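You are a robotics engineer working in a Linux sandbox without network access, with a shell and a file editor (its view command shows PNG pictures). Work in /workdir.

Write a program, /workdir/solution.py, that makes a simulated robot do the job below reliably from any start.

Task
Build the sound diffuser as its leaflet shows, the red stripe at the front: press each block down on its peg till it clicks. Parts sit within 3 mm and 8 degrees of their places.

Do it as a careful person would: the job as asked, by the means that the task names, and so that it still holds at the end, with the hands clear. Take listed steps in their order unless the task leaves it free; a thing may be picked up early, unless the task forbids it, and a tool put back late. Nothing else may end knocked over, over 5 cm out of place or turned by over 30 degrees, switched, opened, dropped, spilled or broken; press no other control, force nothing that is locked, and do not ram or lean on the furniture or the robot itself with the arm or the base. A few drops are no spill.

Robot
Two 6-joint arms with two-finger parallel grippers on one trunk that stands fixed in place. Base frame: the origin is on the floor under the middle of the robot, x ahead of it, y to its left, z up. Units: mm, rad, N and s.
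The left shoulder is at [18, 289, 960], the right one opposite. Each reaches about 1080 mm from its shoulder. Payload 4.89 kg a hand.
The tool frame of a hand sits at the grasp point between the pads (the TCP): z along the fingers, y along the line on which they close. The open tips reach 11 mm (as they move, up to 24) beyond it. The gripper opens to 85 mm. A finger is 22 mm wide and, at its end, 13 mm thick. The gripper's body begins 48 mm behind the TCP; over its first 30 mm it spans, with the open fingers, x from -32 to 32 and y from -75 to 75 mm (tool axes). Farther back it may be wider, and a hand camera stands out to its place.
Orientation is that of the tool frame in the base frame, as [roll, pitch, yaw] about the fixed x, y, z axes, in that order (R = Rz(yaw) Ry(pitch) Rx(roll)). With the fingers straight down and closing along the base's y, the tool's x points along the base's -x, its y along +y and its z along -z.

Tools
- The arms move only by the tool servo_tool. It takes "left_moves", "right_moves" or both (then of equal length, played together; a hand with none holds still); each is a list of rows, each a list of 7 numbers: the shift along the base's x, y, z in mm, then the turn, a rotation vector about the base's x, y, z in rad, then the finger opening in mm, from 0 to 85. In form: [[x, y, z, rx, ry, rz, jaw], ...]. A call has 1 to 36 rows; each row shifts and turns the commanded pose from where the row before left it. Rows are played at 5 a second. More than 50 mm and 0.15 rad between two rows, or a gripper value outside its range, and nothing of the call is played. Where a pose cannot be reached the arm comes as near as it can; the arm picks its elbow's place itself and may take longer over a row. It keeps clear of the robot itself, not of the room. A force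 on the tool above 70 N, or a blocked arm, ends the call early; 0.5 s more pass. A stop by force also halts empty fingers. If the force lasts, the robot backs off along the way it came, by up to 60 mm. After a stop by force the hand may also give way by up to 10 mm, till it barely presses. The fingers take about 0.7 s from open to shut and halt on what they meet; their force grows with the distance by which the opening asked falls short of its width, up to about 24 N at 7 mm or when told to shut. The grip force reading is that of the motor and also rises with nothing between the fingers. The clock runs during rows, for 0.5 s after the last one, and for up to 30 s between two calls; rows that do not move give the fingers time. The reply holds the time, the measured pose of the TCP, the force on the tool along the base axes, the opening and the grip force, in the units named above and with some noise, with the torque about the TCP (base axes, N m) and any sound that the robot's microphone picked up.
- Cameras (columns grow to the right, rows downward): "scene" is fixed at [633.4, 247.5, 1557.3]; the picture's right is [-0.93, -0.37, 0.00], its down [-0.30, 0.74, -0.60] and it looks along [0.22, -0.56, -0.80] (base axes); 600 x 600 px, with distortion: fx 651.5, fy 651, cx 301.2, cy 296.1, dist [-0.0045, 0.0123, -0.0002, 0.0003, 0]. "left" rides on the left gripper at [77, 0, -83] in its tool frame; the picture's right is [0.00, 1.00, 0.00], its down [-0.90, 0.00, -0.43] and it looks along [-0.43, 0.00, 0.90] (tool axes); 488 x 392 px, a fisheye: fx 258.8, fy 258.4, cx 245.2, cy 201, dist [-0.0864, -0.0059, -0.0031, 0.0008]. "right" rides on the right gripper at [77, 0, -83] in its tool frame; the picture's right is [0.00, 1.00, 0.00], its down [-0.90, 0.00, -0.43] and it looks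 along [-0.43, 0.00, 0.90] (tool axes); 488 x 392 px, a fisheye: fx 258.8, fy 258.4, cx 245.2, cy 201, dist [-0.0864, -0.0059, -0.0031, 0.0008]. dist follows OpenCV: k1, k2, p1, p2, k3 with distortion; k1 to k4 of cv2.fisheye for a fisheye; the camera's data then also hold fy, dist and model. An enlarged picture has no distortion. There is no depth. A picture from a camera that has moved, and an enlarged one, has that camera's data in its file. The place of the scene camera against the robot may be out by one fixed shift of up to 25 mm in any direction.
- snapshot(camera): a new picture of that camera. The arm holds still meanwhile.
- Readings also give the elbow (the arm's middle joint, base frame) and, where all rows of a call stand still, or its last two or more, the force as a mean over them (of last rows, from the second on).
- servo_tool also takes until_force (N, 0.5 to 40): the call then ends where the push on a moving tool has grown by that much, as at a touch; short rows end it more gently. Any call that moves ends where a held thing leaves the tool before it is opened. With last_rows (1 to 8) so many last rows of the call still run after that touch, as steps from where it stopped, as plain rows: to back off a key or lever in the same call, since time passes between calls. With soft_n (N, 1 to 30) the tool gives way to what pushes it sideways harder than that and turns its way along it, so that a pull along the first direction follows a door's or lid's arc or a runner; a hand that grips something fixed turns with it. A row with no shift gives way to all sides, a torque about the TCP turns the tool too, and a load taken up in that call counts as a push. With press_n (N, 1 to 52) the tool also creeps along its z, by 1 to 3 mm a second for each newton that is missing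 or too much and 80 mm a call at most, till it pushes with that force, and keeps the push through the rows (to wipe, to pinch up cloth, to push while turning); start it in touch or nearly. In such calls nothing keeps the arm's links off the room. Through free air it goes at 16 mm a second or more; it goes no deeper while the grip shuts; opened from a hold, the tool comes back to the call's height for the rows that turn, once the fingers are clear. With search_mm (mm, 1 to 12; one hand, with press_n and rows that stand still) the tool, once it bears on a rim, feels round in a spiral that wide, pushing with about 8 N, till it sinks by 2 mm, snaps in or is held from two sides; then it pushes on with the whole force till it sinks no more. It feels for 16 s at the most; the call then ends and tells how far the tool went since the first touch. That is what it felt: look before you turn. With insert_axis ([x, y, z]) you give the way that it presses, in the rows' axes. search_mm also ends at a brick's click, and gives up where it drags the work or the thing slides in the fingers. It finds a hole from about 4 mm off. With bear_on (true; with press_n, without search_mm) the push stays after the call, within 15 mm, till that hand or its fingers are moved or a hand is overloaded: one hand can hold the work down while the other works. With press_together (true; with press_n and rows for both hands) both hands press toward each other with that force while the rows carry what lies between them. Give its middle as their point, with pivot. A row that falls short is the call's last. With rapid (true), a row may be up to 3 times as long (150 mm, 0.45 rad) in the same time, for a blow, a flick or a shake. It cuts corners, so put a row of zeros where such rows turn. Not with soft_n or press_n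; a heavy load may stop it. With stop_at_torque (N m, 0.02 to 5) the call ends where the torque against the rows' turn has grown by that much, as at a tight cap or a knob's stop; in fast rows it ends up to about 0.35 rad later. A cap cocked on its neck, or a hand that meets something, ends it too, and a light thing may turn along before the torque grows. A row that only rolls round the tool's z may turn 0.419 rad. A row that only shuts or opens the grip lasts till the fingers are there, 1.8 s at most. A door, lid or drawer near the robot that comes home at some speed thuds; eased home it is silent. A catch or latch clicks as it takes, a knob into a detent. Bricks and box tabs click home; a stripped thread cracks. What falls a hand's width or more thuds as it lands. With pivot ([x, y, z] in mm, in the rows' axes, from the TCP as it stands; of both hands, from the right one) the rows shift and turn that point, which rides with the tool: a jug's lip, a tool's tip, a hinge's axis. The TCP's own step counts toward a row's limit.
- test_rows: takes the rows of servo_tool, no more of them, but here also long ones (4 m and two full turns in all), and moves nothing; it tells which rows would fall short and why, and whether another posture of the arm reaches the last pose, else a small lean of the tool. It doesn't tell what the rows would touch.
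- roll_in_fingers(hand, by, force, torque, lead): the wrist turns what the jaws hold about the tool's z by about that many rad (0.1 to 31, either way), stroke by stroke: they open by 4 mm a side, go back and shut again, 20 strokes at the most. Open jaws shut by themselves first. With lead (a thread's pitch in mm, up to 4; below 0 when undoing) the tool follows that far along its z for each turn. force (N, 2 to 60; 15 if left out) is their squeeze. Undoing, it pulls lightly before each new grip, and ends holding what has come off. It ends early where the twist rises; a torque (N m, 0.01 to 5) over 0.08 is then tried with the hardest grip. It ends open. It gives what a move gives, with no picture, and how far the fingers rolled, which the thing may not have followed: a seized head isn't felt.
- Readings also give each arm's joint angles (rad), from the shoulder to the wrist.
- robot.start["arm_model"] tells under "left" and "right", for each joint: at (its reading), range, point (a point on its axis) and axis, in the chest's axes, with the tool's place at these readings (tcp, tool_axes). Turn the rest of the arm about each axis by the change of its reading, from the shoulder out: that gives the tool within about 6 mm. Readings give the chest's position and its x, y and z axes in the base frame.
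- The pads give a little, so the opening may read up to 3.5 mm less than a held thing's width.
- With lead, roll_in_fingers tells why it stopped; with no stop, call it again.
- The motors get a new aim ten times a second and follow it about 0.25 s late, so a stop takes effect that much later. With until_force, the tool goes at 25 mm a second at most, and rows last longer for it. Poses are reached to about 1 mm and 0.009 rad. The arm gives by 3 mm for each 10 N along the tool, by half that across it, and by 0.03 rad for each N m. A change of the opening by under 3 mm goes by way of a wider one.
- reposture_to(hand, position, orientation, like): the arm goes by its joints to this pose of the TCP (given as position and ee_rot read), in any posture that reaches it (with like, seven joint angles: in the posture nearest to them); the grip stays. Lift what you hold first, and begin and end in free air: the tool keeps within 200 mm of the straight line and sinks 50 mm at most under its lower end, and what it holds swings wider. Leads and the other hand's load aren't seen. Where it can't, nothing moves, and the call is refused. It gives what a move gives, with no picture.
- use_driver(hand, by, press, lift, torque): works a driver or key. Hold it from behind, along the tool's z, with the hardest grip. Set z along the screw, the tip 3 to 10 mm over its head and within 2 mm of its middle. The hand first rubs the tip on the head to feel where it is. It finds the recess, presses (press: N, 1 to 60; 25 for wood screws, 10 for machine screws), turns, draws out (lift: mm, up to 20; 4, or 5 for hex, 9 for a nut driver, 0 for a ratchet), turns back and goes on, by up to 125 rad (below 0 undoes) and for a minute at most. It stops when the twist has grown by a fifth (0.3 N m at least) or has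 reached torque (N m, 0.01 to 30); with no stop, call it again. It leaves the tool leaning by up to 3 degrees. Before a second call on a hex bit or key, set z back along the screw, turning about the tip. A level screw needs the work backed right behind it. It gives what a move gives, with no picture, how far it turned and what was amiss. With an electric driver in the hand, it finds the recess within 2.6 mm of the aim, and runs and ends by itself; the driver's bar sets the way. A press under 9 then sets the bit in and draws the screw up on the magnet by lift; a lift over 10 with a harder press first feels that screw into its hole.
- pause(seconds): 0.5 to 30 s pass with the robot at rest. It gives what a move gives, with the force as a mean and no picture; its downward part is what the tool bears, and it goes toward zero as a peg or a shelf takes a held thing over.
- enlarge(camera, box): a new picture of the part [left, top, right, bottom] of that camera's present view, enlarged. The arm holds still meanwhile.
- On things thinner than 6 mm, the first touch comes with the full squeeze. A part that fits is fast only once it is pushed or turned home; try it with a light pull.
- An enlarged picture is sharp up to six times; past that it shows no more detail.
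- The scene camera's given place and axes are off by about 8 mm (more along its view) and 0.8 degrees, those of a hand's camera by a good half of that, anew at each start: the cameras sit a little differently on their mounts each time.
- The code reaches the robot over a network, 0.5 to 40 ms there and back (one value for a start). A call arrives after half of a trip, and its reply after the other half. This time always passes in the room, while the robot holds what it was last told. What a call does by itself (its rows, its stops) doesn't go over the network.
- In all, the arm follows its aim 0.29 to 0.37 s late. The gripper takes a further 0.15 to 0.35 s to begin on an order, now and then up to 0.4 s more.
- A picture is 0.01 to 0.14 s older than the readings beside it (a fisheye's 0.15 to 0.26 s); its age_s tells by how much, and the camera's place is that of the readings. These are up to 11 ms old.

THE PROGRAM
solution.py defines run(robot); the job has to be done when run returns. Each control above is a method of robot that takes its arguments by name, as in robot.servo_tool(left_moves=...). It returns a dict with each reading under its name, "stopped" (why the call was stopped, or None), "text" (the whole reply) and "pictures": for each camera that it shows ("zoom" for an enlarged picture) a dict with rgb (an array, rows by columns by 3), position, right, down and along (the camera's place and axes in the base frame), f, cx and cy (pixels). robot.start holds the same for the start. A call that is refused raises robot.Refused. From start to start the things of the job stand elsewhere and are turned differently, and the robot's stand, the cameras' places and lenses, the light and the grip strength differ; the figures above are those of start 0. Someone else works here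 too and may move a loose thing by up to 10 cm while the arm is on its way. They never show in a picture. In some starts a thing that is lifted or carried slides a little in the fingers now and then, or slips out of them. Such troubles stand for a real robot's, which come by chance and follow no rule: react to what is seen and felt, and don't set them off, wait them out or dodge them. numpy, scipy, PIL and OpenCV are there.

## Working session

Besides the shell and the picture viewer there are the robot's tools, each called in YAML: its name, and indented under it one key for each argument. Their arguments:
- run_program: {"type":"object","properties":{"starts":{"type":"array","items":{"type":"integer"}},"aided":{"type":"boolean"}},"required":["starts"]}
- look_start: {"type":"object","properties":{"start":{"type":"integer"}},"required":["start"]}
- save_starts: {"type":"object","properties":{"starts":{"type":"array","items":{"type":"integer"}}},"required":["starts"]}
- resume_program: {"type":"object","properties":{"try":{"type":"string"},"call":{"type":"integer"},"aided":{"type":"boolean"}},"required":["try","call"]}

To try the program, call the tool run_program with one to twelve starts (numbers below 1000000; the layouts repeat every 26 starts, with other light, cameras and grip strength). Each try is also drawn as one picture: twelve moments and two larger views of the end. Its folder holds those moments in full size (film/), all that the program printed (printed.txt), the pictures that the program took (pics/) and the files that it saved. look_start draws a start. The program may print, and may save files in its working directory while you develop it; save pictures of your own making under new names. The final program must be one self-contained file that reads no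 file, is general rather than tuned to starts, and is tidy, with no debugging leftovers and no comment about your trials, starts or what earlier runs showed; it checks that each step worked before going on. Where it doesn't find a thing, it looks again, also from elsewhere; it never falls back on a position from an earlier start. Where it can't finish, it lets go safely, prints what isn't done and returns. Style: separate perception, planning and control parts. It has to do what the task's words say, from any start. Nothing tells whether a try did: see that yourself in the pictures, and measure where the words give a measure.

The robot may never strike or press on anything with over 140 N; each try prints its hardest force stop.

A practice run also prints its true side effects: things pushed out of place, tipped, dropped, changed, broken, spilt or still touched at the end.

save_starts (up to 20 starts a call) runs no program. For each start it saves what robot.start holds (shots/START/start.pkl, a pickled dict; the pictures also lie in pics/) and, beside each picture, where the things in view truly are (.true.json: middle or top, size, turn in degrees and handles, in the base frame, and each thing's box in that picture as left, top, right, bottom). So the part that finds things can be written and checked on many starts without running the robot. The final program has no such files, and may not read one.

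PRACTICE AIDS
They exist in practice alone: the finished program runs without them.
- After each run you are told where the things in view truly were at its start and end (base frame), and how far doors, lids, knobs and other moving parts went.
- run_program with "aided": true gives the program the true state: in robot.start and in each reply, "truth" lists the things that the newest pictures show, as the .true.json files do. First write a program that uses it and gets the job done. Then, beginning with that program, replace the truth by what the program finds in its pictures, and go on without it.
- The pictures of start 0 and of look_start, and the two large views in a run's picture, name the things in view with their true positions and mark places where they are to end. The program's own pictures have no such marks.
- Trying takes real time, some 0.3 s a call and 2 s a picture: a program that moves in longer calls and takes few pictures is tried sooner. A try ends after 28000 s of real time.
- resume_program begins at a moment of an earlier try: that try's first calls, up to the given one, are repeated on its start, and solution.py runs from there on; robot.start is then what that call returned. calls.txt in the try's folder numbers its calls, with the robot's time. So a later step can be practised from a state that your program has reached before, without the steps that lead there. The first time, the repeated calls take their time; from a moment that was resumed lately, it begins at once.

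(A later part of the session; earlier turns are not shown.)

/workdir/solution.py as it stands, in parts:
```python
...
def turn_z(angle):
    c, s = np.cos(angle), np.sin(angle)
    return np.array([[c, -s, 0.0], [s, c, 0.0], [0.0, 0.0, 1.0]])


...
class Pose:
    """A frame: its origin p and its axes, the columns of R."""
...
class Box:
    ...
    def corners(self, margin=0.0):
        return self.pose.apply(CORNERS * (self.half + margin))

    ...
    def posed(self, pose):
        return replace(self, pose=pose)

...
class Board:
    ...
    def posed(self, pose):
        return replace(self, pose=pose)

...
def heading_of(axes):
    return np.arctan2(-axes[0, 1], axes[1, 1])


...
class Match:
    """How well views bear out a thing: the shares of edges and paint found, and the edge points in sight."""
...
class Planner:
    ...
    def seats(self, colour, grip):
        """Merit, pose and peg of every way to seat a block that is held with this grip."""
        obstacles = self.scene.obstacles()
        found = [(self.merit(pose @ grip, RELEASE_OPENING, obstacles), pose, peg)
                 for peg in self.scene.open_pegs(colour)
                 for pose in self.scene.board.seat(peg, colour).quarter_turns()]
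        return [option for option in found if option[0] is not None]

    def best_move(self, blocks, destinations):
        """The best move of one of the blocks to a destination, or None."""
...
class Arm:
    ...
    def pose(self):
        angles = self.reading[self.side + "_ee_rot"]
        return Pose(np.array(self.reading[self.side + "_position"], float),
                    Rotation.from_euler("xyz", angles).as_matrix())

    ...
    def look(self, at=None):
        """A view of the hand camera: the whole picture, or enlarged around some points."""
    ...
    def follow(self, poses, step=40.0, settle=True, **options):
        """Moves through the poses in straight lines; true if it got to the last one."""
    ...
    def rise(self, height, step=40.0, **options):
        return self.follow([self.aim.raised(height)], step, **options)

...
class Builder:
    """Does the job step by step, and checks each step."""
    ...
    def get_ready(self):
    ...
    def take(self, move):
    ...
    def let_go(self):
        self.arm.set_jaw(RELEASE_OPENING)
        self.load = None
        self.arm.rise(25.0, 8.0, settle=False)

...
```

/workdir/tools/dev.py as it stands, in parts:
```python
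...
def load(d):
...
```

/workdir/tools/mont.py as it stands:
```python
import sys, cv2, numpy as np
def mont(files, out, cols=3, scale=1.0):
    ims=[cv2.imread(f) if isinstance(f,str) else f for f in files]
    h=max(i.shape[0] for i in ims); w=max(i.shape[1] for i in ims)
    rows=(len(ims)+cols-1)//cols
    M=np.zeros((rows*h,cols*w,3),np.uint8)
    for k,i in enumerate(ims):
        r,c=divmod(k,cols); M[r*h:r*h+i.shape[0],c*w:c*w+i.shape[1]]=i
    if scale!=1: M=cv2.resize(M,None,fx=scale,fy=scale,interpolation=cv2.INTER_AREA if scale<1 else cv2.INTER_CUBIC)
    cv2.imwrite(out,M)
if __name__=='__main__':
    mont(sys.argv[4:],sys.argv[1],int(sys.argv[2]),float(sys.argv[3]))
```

View /workdir/view/a.png

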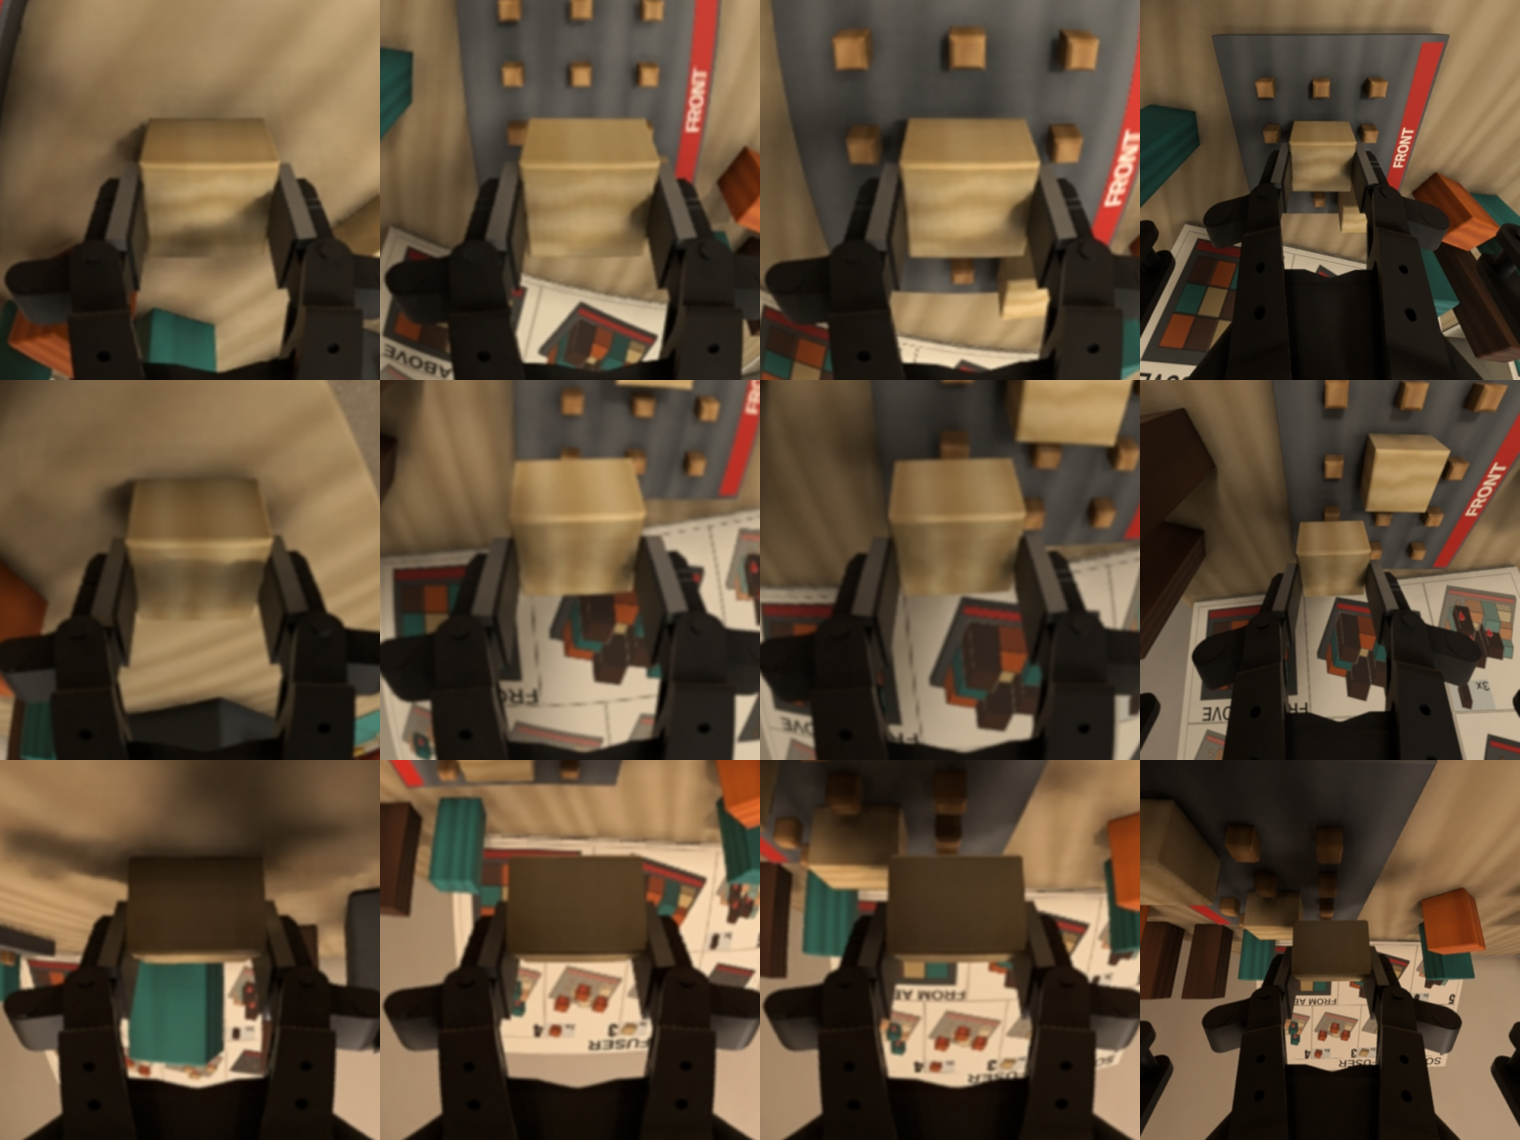

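```bash
cd /workdir && cat > src/90_rec.py <<'E'


import pickle as _pickle, time as _time, traceback as _tb, sys as _sys, types as _types, os as _os
_mod = _types.ModuleType("sol"); _sys.modules["sol"] = _mod
for _n, _c in list(globals().items()):
    if isinstance(_c, type) and _c.__module__ == __name__:
        _c.__module__ = "sol"; setattr(_mod, _n, _c)
Match.__repr__ = lambda m: "M(%.2f %.2f %d)" % (m.edges, m.paint, m.sight)
_B, _LOG, _REC, _STATES = [None], [], [None], {}
_init = Builder.__init__


def _init2(self, robot):
    _init(self, robot); _B[0] = self


Builder.__init__ = _init2


def _state():
    b = _B[0]
    if b is not None:
        _STATES[len(_REC[0].calls)] = _pickle.dumps(({k: v for k, v in b.__dict__.items() if k not in ("robot", "arm")},
                                                     {k: v for k, v in b.arm.__dict__.items() if k not in ("robot", "reading")}))


class _Recorder:
    def __init__(self, robot):
        self._robot, self.start, self.Refused, self.calls = robot, robot.start, robot.Refused, []

    def __getattr__(self, name):
        def call(**kw):
            try:
                reply = getattr(self._robot, name)(**kw)
            except self.Refused as e:
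                self.calls.append((name, kw, str(e)))
                raise
            self.calls.append((name, kw, reply))
            _state()
            return reply
        return call


def resumed(robot, folder, call):
    start, calls = _pickle.load(open("/workdir/runs/%s/rec.pkl" % folder, "rb"))
    own, arm = _pickle.loads(_pickle.load(open("/workdir/runs/%s/states.pkl" % folder, "rb"))[call])
    robot.start, robot.calls = start, calls[:call]
    b = Builder(robot)
    b.__dict__.update(own); b.arm.__dict__.update(arm)
    b.arm.reading = [r for _, _, r in calls[:call] if not isinstance(r, str) and "right_position" in r][-1]
    return b


def log(*a):
    _LOG.append("[%d] " % (len(_REC[0].calls) if _REC[0] else 0) + " ".join(str(x) for x in a))


_run = run


def run(robot):
    np.set_printoptions(suppress=True, precision=2, linewidth=200)
    rec = _REC[0] = _Recorder(robot)
    t0, c0 = _time.time(), _time.process_time()
    try:
        globals().get("experiment", _run)(rec)
    except Exception:
        log(_tb.format_exc())
        raise
    finally:
        log("real %.0f cpu %.0f" % (_time.time() - t0, _time.process_time() - c0))
        _pickle.dump((rec.start, rec.calls), open("rec.pkl", "wb"))
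        _pickle.dump(_STATES, open("states.pkl", "wb"))
        open("log.txt", "w").write("\n".join(_LOG) + "\n")
E
cat > tools/build.sh <<'E'
#!/bin/bash
cd /workdir; cat src/[1-8]*.py src/90_rec.py $1 > solution.py; python3 -c "import ast;ast.parse(open('solution.py').read())"; cat src/[1-8]*.py | wc -l
E
cat >> tools/dev.py <<'E'
import types
_mod=types.ModuleType('sol'); sys.modules['sol']=_mod
for _n,_c in list(globals().items()):
    if isinstance(_c,type): setattr(_mod,_n,_c)
def state(d,call): return pickle.loads(pickle.load(open(d+'/states.pkl','rb'))[call])
def views_of(d):
    s,calls,cam,V=load(d); c=state(d,len(calls))[1]['camera']; cam.mount,cam.table_paint=c.mount,c.table_paint
    return s,calls,{v.call:v for v in V}
E
cat > exp/x1.py <<'E'
def experiment(robot):
    b=Builder(robot); b.get_ready(); arm=b.arm
    for colour in ('cream','brown','orange'):
        blocks=[k for k in b.scene.loose if k.colour==colour]
        move=b.planner.best_move(blocks,lambda grip:b.planner.seats(colour,grip))
        b.take(move); pts=lambda:b.load.posed(arm.pose@b.load.pose).corners(3)
        arm.look(pts())
        if colour=='orange': break
        arm.rise(130); arm.look(pts()); p=arm.aim
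        arm.follow([Pose(p.p,turn_z(-np.sign(heading_of(p.R))*1.5)@p.R)]); arm.look(pts()); arm.follow([p]); arm.rise(-120); arm.rise(-12,1.2,until_force=3)
        b.scene.loose.append(move.block); b.let_go()
E
tools/build.sh exp/x1.py
```

```text
1292
```

run_program:
  starts: [2]
  aided: true

```text
start 2: the program ran to its end; ended at 134 s after 63 calls; force stops 0; side effects: tile orange is still touched; picture: runs/015_start2/film.png
truly, at the start (base frame, mm): grey diffuser board middle [736.0, -362.0, 756.0], turned -11.0 degrees; cream diffuser block middle [709.0, -195.0, 755.0], turned 17.0 degrees; cream diffuser block middle [638.0, -566.0, 755.0], turned -93.0 degrees; cream diffuser block middle [686.0, -88.0, 755.0], turned -112.0 degrees; orange diffuser block middle [703.0, -510.0, 767.0], turned -94.0 degrees; orange diffuser block middle [822.0, -199.0, 767.0], turned -52.0 degrees; orange diffuser block middle [765.0, -545.0, 767.0], turned 89.0 degrees; teal diffuser block middle [754.0, -124.0, 780.0], turned -95.0 degrees; teal diffuser block middle [891.0, -443.0, 780.0], turned 166.0 degrees; teal diffuser block middle [900.0, -182.0, 780.0], turned -108.0 degrees; brown diffuser block middle [857.0, -584.0, 792.0], turned -101.0 degrees; brown diffuser block middle [846.0, -77.0, 792.0], turned -100.0 degrees; brown diffuser block middle [881.0, -514.0, 792.0], turned -101.0 degrees; address label middle [742.0, 25.0, 815.0], turned -90.0 degrees; label feeder middle [786.0, 25.0, 777.0], turned -90.0 degrees; teal mailer right inner wall middle [753.0, 161.0, 741.0], turned to 0.0 degrees (shut 90.0, open 0.0)
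truly, at the end (base frame, mm): grey diffuser board middle [736.0, -362.0, 756.0], turned -11.0 degrees; cream diffuser block middle [710.0, -195.0, 755.0], turned 17.0 degrees; cream diffuser block middle [638.0, -566.0, 755.0], turned -93.0 degrees; cream diffuser block middle [686.0, -88.0, 755.0], turned -112.0 degrees; orange diffuser block middle [703.0, -510.0, 767.0], turned -94.0 degrees; orange diffuser block middle [822.0, -199.0, 767.0], turned -52.0 degrees; orange diffuser block middle [765.0, -545.0, 767.0], turned 89.0 degrees; teal diffuser block middle [754.0, -124.0, 780.0], turned -95.0 degrees; teal diffuser block middle [891.0, -443.0, 780.0], turned 166.0 degrees; teal diffuser block middle [900.0, -182.0, 780.0], turned -108.0 degrees; brown diffuser block middle [857.0, -584.0, 792.0], turned -101.0 degrees; brown diffuser block middle [846.0, -77.0, 792.0], turned -100.0 degrees; brown diffuser block middle [882.0, -515.0, 792.0], turned -101.0 degrees; teal mailer front wall middle [668.0, 350.0, 741.0], turned to 0.0 degrees (shut 90.0, open 0.0); teal mailer left front ear middle [669.0, 459.0, 741.0], turned to -0.0 degrees (shut 90.0, open 0.0); diffuser leaflet middle [1091.0, -304.0, 873.0], turned -104.0 degrees
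truly, parts that move: teal mailer right inner wall turns from 90 (shut) to 0 (open) degrees: 0 at the start, 0 to 0 on the way, 0 at the end; teal mailer front wall turns from 90 (shut) to 0 (open) degrees: 0 at the start, 0 to 0 on the way, 0 at the end; teal mailer left front ear turns from 90 (shut) to 0 (open) degrees: -0 at the start, -0 to -0 on the way, -0 at the end; teal mailer right front ear turns from 90 (shut) to 0 (open) degrees: -0 at the start, -0 to -0 on the way, -0 at the end
```

```bash
cd /workdir && grep -v "^\[[0-9]*\]     [a-z]* \[" runs/015_start2/log.txt | grep -v home | cut -c1-150; cat > /tmp/a.py <<'E'
exec(open('tools/dev.py').read())
s,calls,V=views_of('runs/015_start2'); ims=[]
for c,v in V.items():
    if c>22 and v.lens.fisheye is None: ims.append(calls[c-1][2]['pictures']['zoom']['rgb'][...,::-1]); print(c,end=' ')
mont(ims[:6],'view/a.png',3)
E
python3 /tmp/a.py
```

```text
[21] board [ 735.38 -361.63  759.21] -11.282406251398156 [ 76.21  -0.87 -89.21] M(0.88 0.96 1708)
[21] found 12 [785.18  26.19 778.71] [ 965.25 -403.03  741.21] pattern
[23] take cream [ 708.85 -195.3   756.21] [-0.07 -0.31  0.  ] M(0.96 0.98 59) lean 0.00 58.0 (0, 0)
[28]   gripped 40.3 [ 0.45 -0.19  0.04] [ 0.4   5.   -1.47] M(0.93 1.00 26)
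[36] stopped stopped in row 10 (right hand): the force on the tool changed by as much as was asked; the commanded pose now  [-0.3  0.   0.9]
[40] take brown [ 879.88 -514.52  793.71] [0.08 0.29 0.  ] M(1.00 1.00 97) lean 0.00 58.0 (0, 3)
[45]   gripped 40.1 [-0.44  0.03  0.04] [-1.6  -2.    2.58] M(0.89 1.00 62)
[53] stopped stopped in row 11 (right hand): the force on the tool changed by as much as was asked; the commanded pose now  [0.7 0.1 0.7]
[57] take orange [ 702.62 -510.51  768.71] [-0.49  0.56  0.  ] M(1.00 1.00 71) lean 0.00 58.0 (0, 2)
[62]   gripped 40.2 [ 1.2   0.26 -0.17] [-5.58  3.03  9.51] M(0.80 1.00 34)
[63] real 184 cpu 40
29 31 33 46 48 50 63 
```

View /workdir/view/a.png

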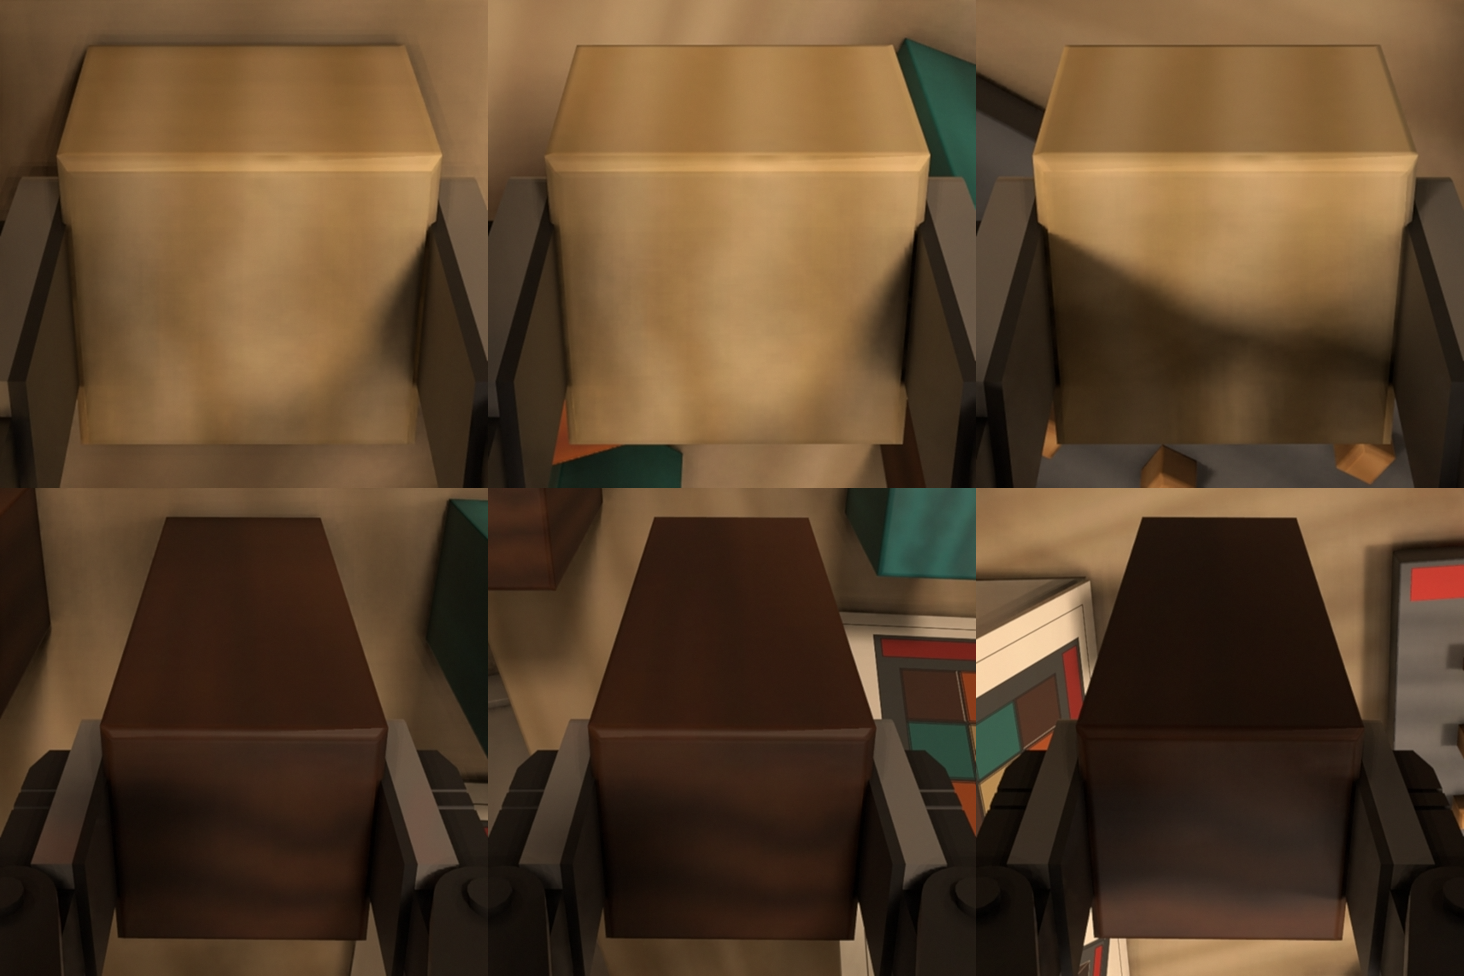

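```bash
cd /workdir && cat > /tmp/a.py <<'E'
exec(open('tools/dev.py').read())
s,calls,V=views_of('runs/015_start2'); ims=[]
R=lambda c:calls[c-1][2]['pictures']['zoom']['rgb'][...,::-1]
for c,(x,y) in ((31,(50,30)),(31,(40,125)),(33,(350,30)),(33,(360,125)),(48,(140,10)),(48,(85,200)),(63,(100,10)),(31,(45,360))):
    ims.append(cv2.resize(np.clip(R(c)[y:y+90,x:x+90]*(1.8 if c==48 else 1.1),0,255).astype('uint8'),(360,360),interpolation=cv2.INTER_CUBIC))
mont(ims,'view/a.png',4)
E
python3 /tmp/a.py
```

```text
(no output)
```

View /workdir/view/a.png

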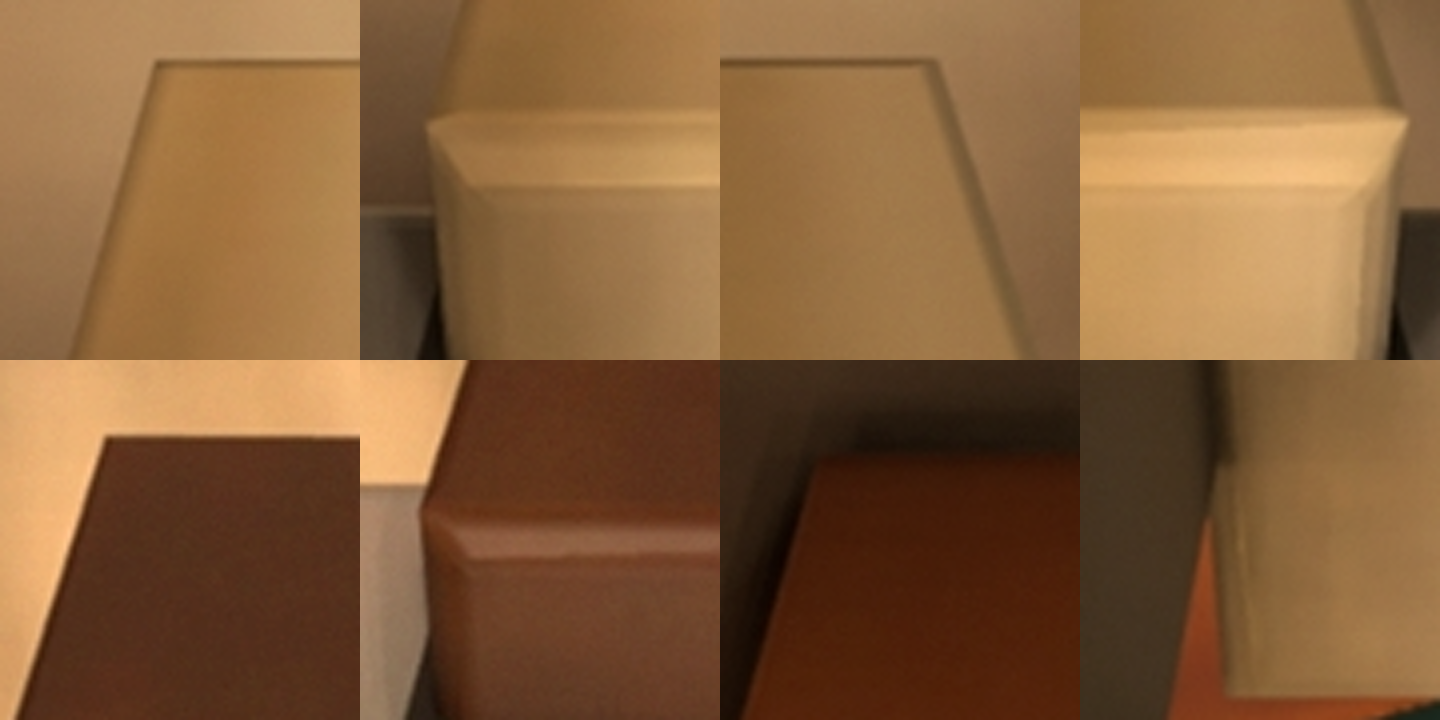

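```bash
cd /workdir && ls && wc -l src/*.py && cat src/10_head.py src/20_things.py src/30_robot.py
```

```text
exp
pics
runs
shots
solution.py
src
start0
tools
view
   14 src/10_head.py
  312 src/20_things.py
  107 src/30_robot.py
  113 src/40_view.py
  117 src/42_fit.py
  180 src/44_find.py
  181 src/50_plan.py
   94 src/60_arm.py
  174 src/70_build.py
   74 src/90_rec.py
 1366 total
"""Builds the sound diffuser that the leaflet shows, with the right arm and its hand camera.

The file has five parts: the things of the job, the robot's geometry, perception, planning
and control.  Lengths are in mm, angles in rad and forces in N, all in the base frame.
"""
import itertools
from dataclasses import dataclass, field, replace
from functools import lru_cache

import cv2
import numpy as np
from scipy.optimize import least_squares
from scipy.spatial.transform import Rotation

# ======================================================================================
# The things of the job
# ======================================================================================

BLOCK_WIDTH = 40.0
BLOCK_HEIGHT = {"cream": 30.0, "orange": 55.0, "teal": 80.0, "brown": 105.0}  # leaflet's order
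BLOCK_BEVEL = 1.0
SOCKET_WIDTH = 13.0
WOODEN = ("cream", "table", "shadow")

PLATE, PLATE_BEVEL = np.array([194.0, 164.0, 18.0]), 1.2
ROWS, COLUMNS, PITCH = 3, 4, 41.0
PEG_SETBACK, PEG_WIDTH, PEG_HEIGHT, PEG_BEVEL = 6.0, 12.0, 13.0, 2.0
STRIPE_LENGTH, STRIPE_WIDTH, STRIPE_Y = 185.0, 15.0, -72.0
PEGS = list(itertools.product(range(ROWS), range(COLUMNS)))  # row 0 is next to the stripe

SHEET, SHEET_TILT = np.array([420.0, 297.0, 2.0]), 1.085
PANEL_MIDDLE, PANEL_SCALE = np.array([127.0, 69.0, 0.0]), 0.629  # "from above", on the sheet
FEEDER, LABEL_OVERHANG = np.array([118.0, 120.0, 75.0]), 26.0

UP = np.array([0.0, 0.0, 1.0])


def unit(vector):
    return vector / np.linalg.norm(vector, axis=-1, keepdims=True)


def wrap(angle, period=2 * np.pi):
    return (angle + period / 2) % period - period / 2


def turn(vector):
    return Rotation.from_rotvec(vector).as_matrix()


def turn_z(angle):
    c, s = np.cos(angle), np.sin(angle)
    return np.array([[c, -s, 0.0], [s, c, 0.0], [0.0, 0.0, 1.0]])


def turn_vector(matrix):
    return Rotation.from_matrix(matrix).as_rotvec()


@dataclass(frozen=True, eq=False)
class Pose:
    """A frame: its origin p and its axes, the columns of R."""
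    p: np.ndarray
    R: np.ndarray

    def __matmul__(self, other):
        return Pose(self.p + self.R @ other.p, self.R @ other.R)

    def inverse(self):
        return Pose(-self.R.T @ self.p, self.R.T)

    def apply(self, points):
        return points @ self.R.T + self.p

    def local(self, points):
        return (points - self.p) @ self.R

    def shifted(self, shift):
        return Pose(self.p + shift, self.R)

    def raised(self, height):
        return self.shifted(UP * height)

    def nudged(self, step):
        """Shifted by step[:3] and turned by step[3:], both in its own axes."""
        return self @ Pose(np.asarray(step[:3], float), turn(step[3:]))

    @property
    def yaw(self):
        return np.arctan2(self.R[1, 0], self.R[0, 0])


def flat_pose(x, y, z, yaw):
    return Pose(np.array([x, y, z], float), turn_z(yaw))


CORNERS = np.array(list(itertools.product((-1.0, 1.0), repeat=3)))


@dataclass(eq=False)
class Box:
    """A cuboid: the pose of its middle and half its size."""
    pose: Pose
    half: np.ndarray

    @classmethod
    def spanning(cls, x, y, z):
        limits = np.sort(np.array([x, y, z], float))
        return cls(Pose(limits.mean(1), np.eye(3)), np.ptp(limits, axis=1) / 2)

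    def carried_by(self, frame):
        return Box(frame @ self.pose, self.half)

    def corners(self, margin=0.0):
        return self.pose.apply(CORNERS * (self.half + margin))

    @property
    def top(self):
        return self.pose.p[2] + np.abs(self.pose.R[2]) @ self.half

    @property
    def bottom(self):
        return 2 * self.pose.p[2] - self.top

    def distance(self, points):
        """Signed distance of points from the surface."""
        excess = np.abs(self.pose.local(points)) - self.half
        return np.linalg.norm(np.maximum(excess, 0), axis=-1) + np.minimum(excess.max(-1), 0)

    def hides(self, eye, points, margin=0.0):
        """Whether the cuboid stands between the eye and each point."""
        start = self.pose.local(eye)
        way = self.pose.local(points) - start
        way[np.abs(way) < 1e-9] = 1e-9
        a, b = (-self.half - margin - start) / way, (self.half + margin - start) / way
        enter, leave = np.minimum(a, b).max(-1), np.maximum(a, b).min(-1)
        return (enter < leave) & (enter < 1) & (leave > 0)

    def skin(self, spacing):
        """Points all over the surface."""
        ticks = [np.linspace(-h, h, int(np.ceil(2 * h / spacing)) + 1) for h in self.half]
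        grid = np.stack(np.meshgrid(*ticks), -1).reshape(-1, 3)
        return self.pose.apply(grid[(np.abs(grid) > self.half - 1e-6).any(1)])

    def posed(self, pose):
        return replace(self, pose=pose)

    def solids(self):
        return [self]

    def outline(self, eye, spacing=5.0, bevel=0.0):
        """Points on the edges that show from the eye, their directions and their haziness in mm."""
        eye, axes = self.pose.local(eye), np.eye(3)
        rows = [np.zeros((0, 7))]
        for axis, first, second in itertools.product(range(3), (-1, 1), (-1, 1)):
            a, b = first * axes[axis - 1], second * axes[axis - 2]
            corner = (a + b) * self.half
            over_a, over_b = (eye - corner) @ a, (eye - corner) @ b
            if max(over_a, over_b) <= 0:
                continue
            if min(over_a, over_b) > 0:
                corner, haze = corner - bevel * (a + b) / 2, bevel
            else:
                corner, haze = corner - bevel * (a if (over_a > over_b) == (over_a + over_b > 0) else b), 0.0
            length = self.half[axis] - 2.5
            ticks = np.linspace(-length, length, int(2 * length / spacing) + 1)
            rows.append(np.array([*corner, *axes[axis], haze]) + ticks[:, None] * np.eye(7)[axis])
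        rows = np.vstack(rows)
        return self.pose.apply(rows[:, :3]), rows[:, 3:6] @ self.pose.R.T, rows[:, 6]

    def faces(self, ticks=(-0.65, 0.0, 0.65)):
        """Points on the faces, away from the edges."""
        face = np.array(list(itertools.product(ticks, ticks, (-1.0, 1.0))))
        return self.pose.apply(np.vstack([np.roll(face, axis, 1) for axis in range(3)]) * self.half)


@dataclass(eq=False)
class Block(Box):
    """A diffuser block.  Its own z runs from the socket to the top."""
    colour: str = ""

    @classmethod
    def at(cls, colour, pose):
        return cls(pose, np.array([BLOCK_WIDTH, BLOCK_WIDTH, BLOCK_HEIGHT[colour]]) / 2, colour)

    def outline(self, eye):
        return super().outline(eye, 4.0, BLOCK_BEVEL)

    def patches(self):
        """Points on the surface, with the paints that they may show."""
        return [(WOODEN if self.colour == "cream" else (self.colour,), self.faces())]

    def quarter_turns(self):
        """The four poses about its own z in which it looks the same."""
        return [self.pose @ flat_pose(0, 0, 0, k * np.pi / 2) for k in range(4)]

    @property
    def upright(self):
        return self.pose.R[2, 2] > 0.99


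@dataclass(eq=False)
class Board:
    """The peg board.  Its frame lies in the plate's top, with y pointing away from the stripe."""
    pose: Pose
    built: dict = field(default_factory=dict)

    @property
    def table(self):
        return self.pose.p[2] - PLATE[2]

    @staticmethod
    def peg_place(peg):
        row, column = peg
        return np.array([(column - (COLUMNS - 1) / 2) * PITCH,
                         (row - (ROWS - 1) / 2) * PITCH + PEG_SETBACK, 0.0])

    def seat(self, peg, colour):
        """A block of this colour as it sits on this peg."""
        middle = self.peg_place(peg) + UP * BLOCK_HEIGHT[colour] / 2
        return Block.at(colour, self.pose @ Pose(middle, np.eye(3)))

    def blocks(self):
        return [self.seat(peg, colour) for peg, colour in self.built.items()]

    def plate(self):
        return Box(self.pose.raised(-PLATE[2] / 2), PLATE / 2)

    def free_pegs(self):
        half = np.array([PEG_WIDTH, PEG_WIDTH, PEG_HEIGHT]) / 2
        return [Box(self.pose @ Pose(self.peg_place(peg) + UP * half[2], np.eye(3)), half)
                for peg in PEGS if peg not in self.built]

    def stripe(self):
        return Box(self.pose @ flat_pose(0, STRIPE_Y, 0, 0), np.array([STRIPE_LENGTH, STRIPE_WIDTH, 0]) / 2)

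    def posed(self, pose):
        return replace(self, pose=pose)

    def solids(self):
        return [self.plate(), *self.blocks()]

    def outline(self, eye):
        parts = [self.plate().outline(eye, 6.0, PLATE_BEVEL), self.stripe().outline(eye, 6.0)]
        parts += [block.outline(eye) for block in self.blocks()]
        parts += [peg.outline(eye, 6.0, PEG_BEVEL) for peg in self.free_pegs()]
        return map(np.concatenate, zip(*parts))

    def patches(self):
        stripe = [(x, STRIPE_Y, 0) for x in np.linspace(-85, 85, 40) if abs(x) > 35]
        plate = [self.peg_place(peg) + (side * 17, 17, 0) for peg in PEGS for side in (-1, 1)]
        patches = [(("red",), self.pose.apply(np.array(stripe))), (("grey",), self.pose.apply(np.array(plate)))]
        return patches + [patch for block in self.blocks() for patch in block.patches()]


@dataclass(eq=False)
class Leaflet:
    """The leaning leaflet.  Its frame lies on the table, at the sheet's lower edge under the panel."""
    pose: Pose

    def on_sheet(self, place):
        leaning = self.pose @ Pose(np.zeros(3), turn([SHEET_TILT, 0.0, 0.0]))
        return leaning @ Pose(place - [PANEL_MIDDLE[0], 0, 0], np.eye(3))

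    def drawn(self, places):
        """Where places on the board are drawn in the panel."""
        return self.on_sheet(PANEL_MIDDLE).apply(np.asarray(places) * PANEL_SCALE)

    def posed(self, pose):
        return Leaflet(pose)

    def solids(self):
        return [Box(self.on_sheet(SHEET * [0, 0.5, -0.5]), SHEET / 2)]

    def outline(self, eye):
        frames = [(np.zeros(3), PLATE[:2]), (np.array([0, STRIPE_Y, 0]), (STRIPE_LENGTH, STRIPE_WIDTH))]
        frames += [(Board.peg_place(peg), (BLOCK_WIDTH, BLOCK_WIDTH)) for peg in PEGS]
        parts = [Box(self.on_sheet(PANEL_MIDDLE + place * PANEL_SCALE), np.append(size, 0) * PANEL_SCALE / 2)
                 .outline(eye) for place, size in frames]
        return map(np.concatenate, zip(*parts))

    def patches(self):
        ticks = np.linspace(-70, 70, 12)
        paper = [(side * (PLATE[0] / 2 + 9), y, 0) for y in ticks for side in (-1, 1)]
        return [(("red",), self.drawn([(x, STRIPE_Y, 0) for x in ticks])),
                (("white", "cream", "table"), self.drawn(paper))]


class Feeder(Box):
    """The label feeder that stands beside the blocks.  Its label sticks out towards the robot."""

    def patches(self):
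        return [(("grey", "white"), self.faces())]

    def with_label(self):
        away = flat_pose(*self.pose.p, wrap(self.pose.yaw, np.pi / 2))
        extra = np.array([LABEL_OVERHANG / 2, 0.0, 0.0])
        return Box(away @ Pose(-extra, np.eye(3)), self.half + extra + 2)


@dataclass
class Scene:
    """All that is known of the table."""
    board: Board
    loose: list = field(default_factory=list)
    fixtures: list = field(default_factory=list)
    pattern: dict = field(default_factory=dict)
    tabletop: np.ndarray = None  # the outline of an area that is sure to be table

    def without(self, block):
        return replace(self, loose=[other for other in self.loose if other is not block])

    def solids(self):
        return self.loose + self.board.solids() + self.fixtures

    def obstacles(self):
        """What the hand must keep clear of.  A finger may just brush a peg's chamfer."""
        pegs = [Box(peg.pose, peg.half - [3.2, 3.2, 0.0]) for peg in self.board.free_pegs()]
        return self.solids() + pegs

    def open_pegs(self, colour):
        return [peg for peg in PEGS if self.pattern[peg] == colour and peg not in self.board.built]

    def next_colour(self):
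        return next((colour for colour in BLOCK_HEIGHT if self.open_pegs(colour)), None)


# ======================================================================================
# The robot's geometry
# ======================================================================================

FINGERS_DOWN = np.diag([-1.0, 1.0, -1.0])
WIDE_OPEN = 85.0
FINGER_WIDTH, FINGER_THICKNESS = 22.0, 13.5
CAMERA_PLACE = np.array([77.0, 0.0, -84.0])


def hand_axes(heading, lean=0.0):
    """Tool axes with the camera looking towards heading and the fingers leaning that way."""
    return turn_z(heading) @ turn([0.0, -lean, 0.0]) @ FINGERS_DOWN


def heading_of(axes):
    return np.arctan2(-axes[0, 1], axes[1, 1])


def tip_reach(opening):
    """How far the finger tips stand beyond the TCP."""
    return np.sqrt(57.15 ** 2 - (opening / 2 - 5.7) ** 2) - 33.2


def finger_boxes(opening):
    gap, tip, width = opening / 2, tip_reach(opening), FINGER_WIDTH / 2
    boxes = []
    for side in (-1, 1):
        boxes.append(Box.spanning((-width, width), (side * gap, side * (gap + FINGER_THICKNESS)),
                                  (tip - 39, tip)))
        boxes.append(Box.spanning((-14, 14), (side * gap, side * (gap + 19)), (tip - 58, tip - 37)))
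        boxes.append(Box.spanning((-14, 14), (side * gap, side * (gap + 31)), (tip - 58, tip - 43)))
    return boxes


BODY_BOXES = [Box.spanning((-14, 14), (57, 75), (-95, -34)),
              Box.spanning((-14, 14), (-75, -57), (-95, -34)),
              Box.spanning((-20, 20), (-58, 58), (-100, -46))]
WRIST_BOXES = [Box.spanning((-38, 38), (-38, 38), (-200, -100)),
               Box.spanning((-70, -36), (-34, 34), (-170, -98)),
               Box.spanning((38, 99), (-14, 14), (-128, -82))]


class Kinematics:
    """What the arm can reach in its elbow-up posture, from the robot's own arm model."""
    BEND_RESERVE, ROLL_RESERVE, LINK_RADIUS = 10.0, 0.12, 62.0

    def __init__(self, model, chest):
        point, axis = np.array(model["point"]), np.array(model["axis"])
        tcp, along = np.array(model["tcp"]), np.array(model["tool_axes"])[2]
        normal = axis[1]

        def span(a, b):
            return np.linalg.norm(np.cross(a - b, normal))

        self.base = point[0] + chest
        self.tool = (tcp - point[5]) @ along
        wrist = tcp - self.tool * along
        self.offset = (wrist - point[0]) @ normal
        self.link = span(wrist, point[4])
        self.length = span(point[3], point[1]) + span(point[4], point[3])
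        self.roll_range = model["range"][6][1]

    def bearing(self, point):
        return np.arctan2(point[1] - self.base[1], point[0] - self.base[0])

    def polar(self, bearing, radius, height):
        return np.append(self.base[:2] + radius * np.array([np.cos(bearing), np.sin(bearing)]), height)

    def drawn_in(self, pose, radius):
        """The pose, brought in towards the shoulder if it lies farther out than radius."""
        radius = min(radius, np.linalg.norm((pose.p - self.base)[:2]))
        return Pose(self.polar(self.bearing(pose.p), radius, pose.p[2]), pose.R)

    def posture(self, pose):
        """The arm's stretch, its last joint's angle and three points along the wrist."""
        along = pose.R[:, 2]
        wrist = pose.p - self.tool * along
        radius = max(np.linalg.norm((wrist - self.base)[:2]), 2 * abs(self.offset))
        normal = turn_z(self.bearing(wrist) - np.arcsin(self.offset / radius))[:, 1]
        outward = unit(np.cross(along, normal))
        knee = wrist - self.link * outward
        forearm_end = knee - self.offset * normal
        roll = np.arctan2(outward @ pose.R[:, 1], -outward @ pose.R[:, 0])
        return np.linalg.norm(forearm_end - self.base), roll, np.array([wrist, knee, forearm_end])

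    def reaches(self, pose, spare=0.0):
        stretch, roll, _ = self.posture(pose)
        return (stretch < self.length - self.BEND_RESERVE - spare
                and abs(roll) < self.roll_range - self.ROLL_RESERVE)

    def line(self, start, end, step=40.0, step_angle=0.13):
        """Poses from start to end; the wrist turns the way that its last joint allows."""
        def unwrapped(pose):
            rough = self.bearing(pose.p) - self.posture(pose)[1]
            return rough + wrap(heading_of(pose.R) - rough)

        first, last = unwrapped(start), unwrapped(end)
        lean = turn_z(-first) @ start.R
        change = turn_vector(turn_z(-last) @ end.R @ lean.T)
        angle = np.hypot(last - first, np.linalg.norm(change))
        count = int(np.ceil(max(np.linalg.norm(end.p - start.p) / step, angle / step_angle, 1)))
        return [Pose(start.p + t * (end.p - start.p),
                     turn_z(first + t * (last - first)) @ turn(t * change) @ lean)
                for t in np.arange(1, count + 1) / count]
```

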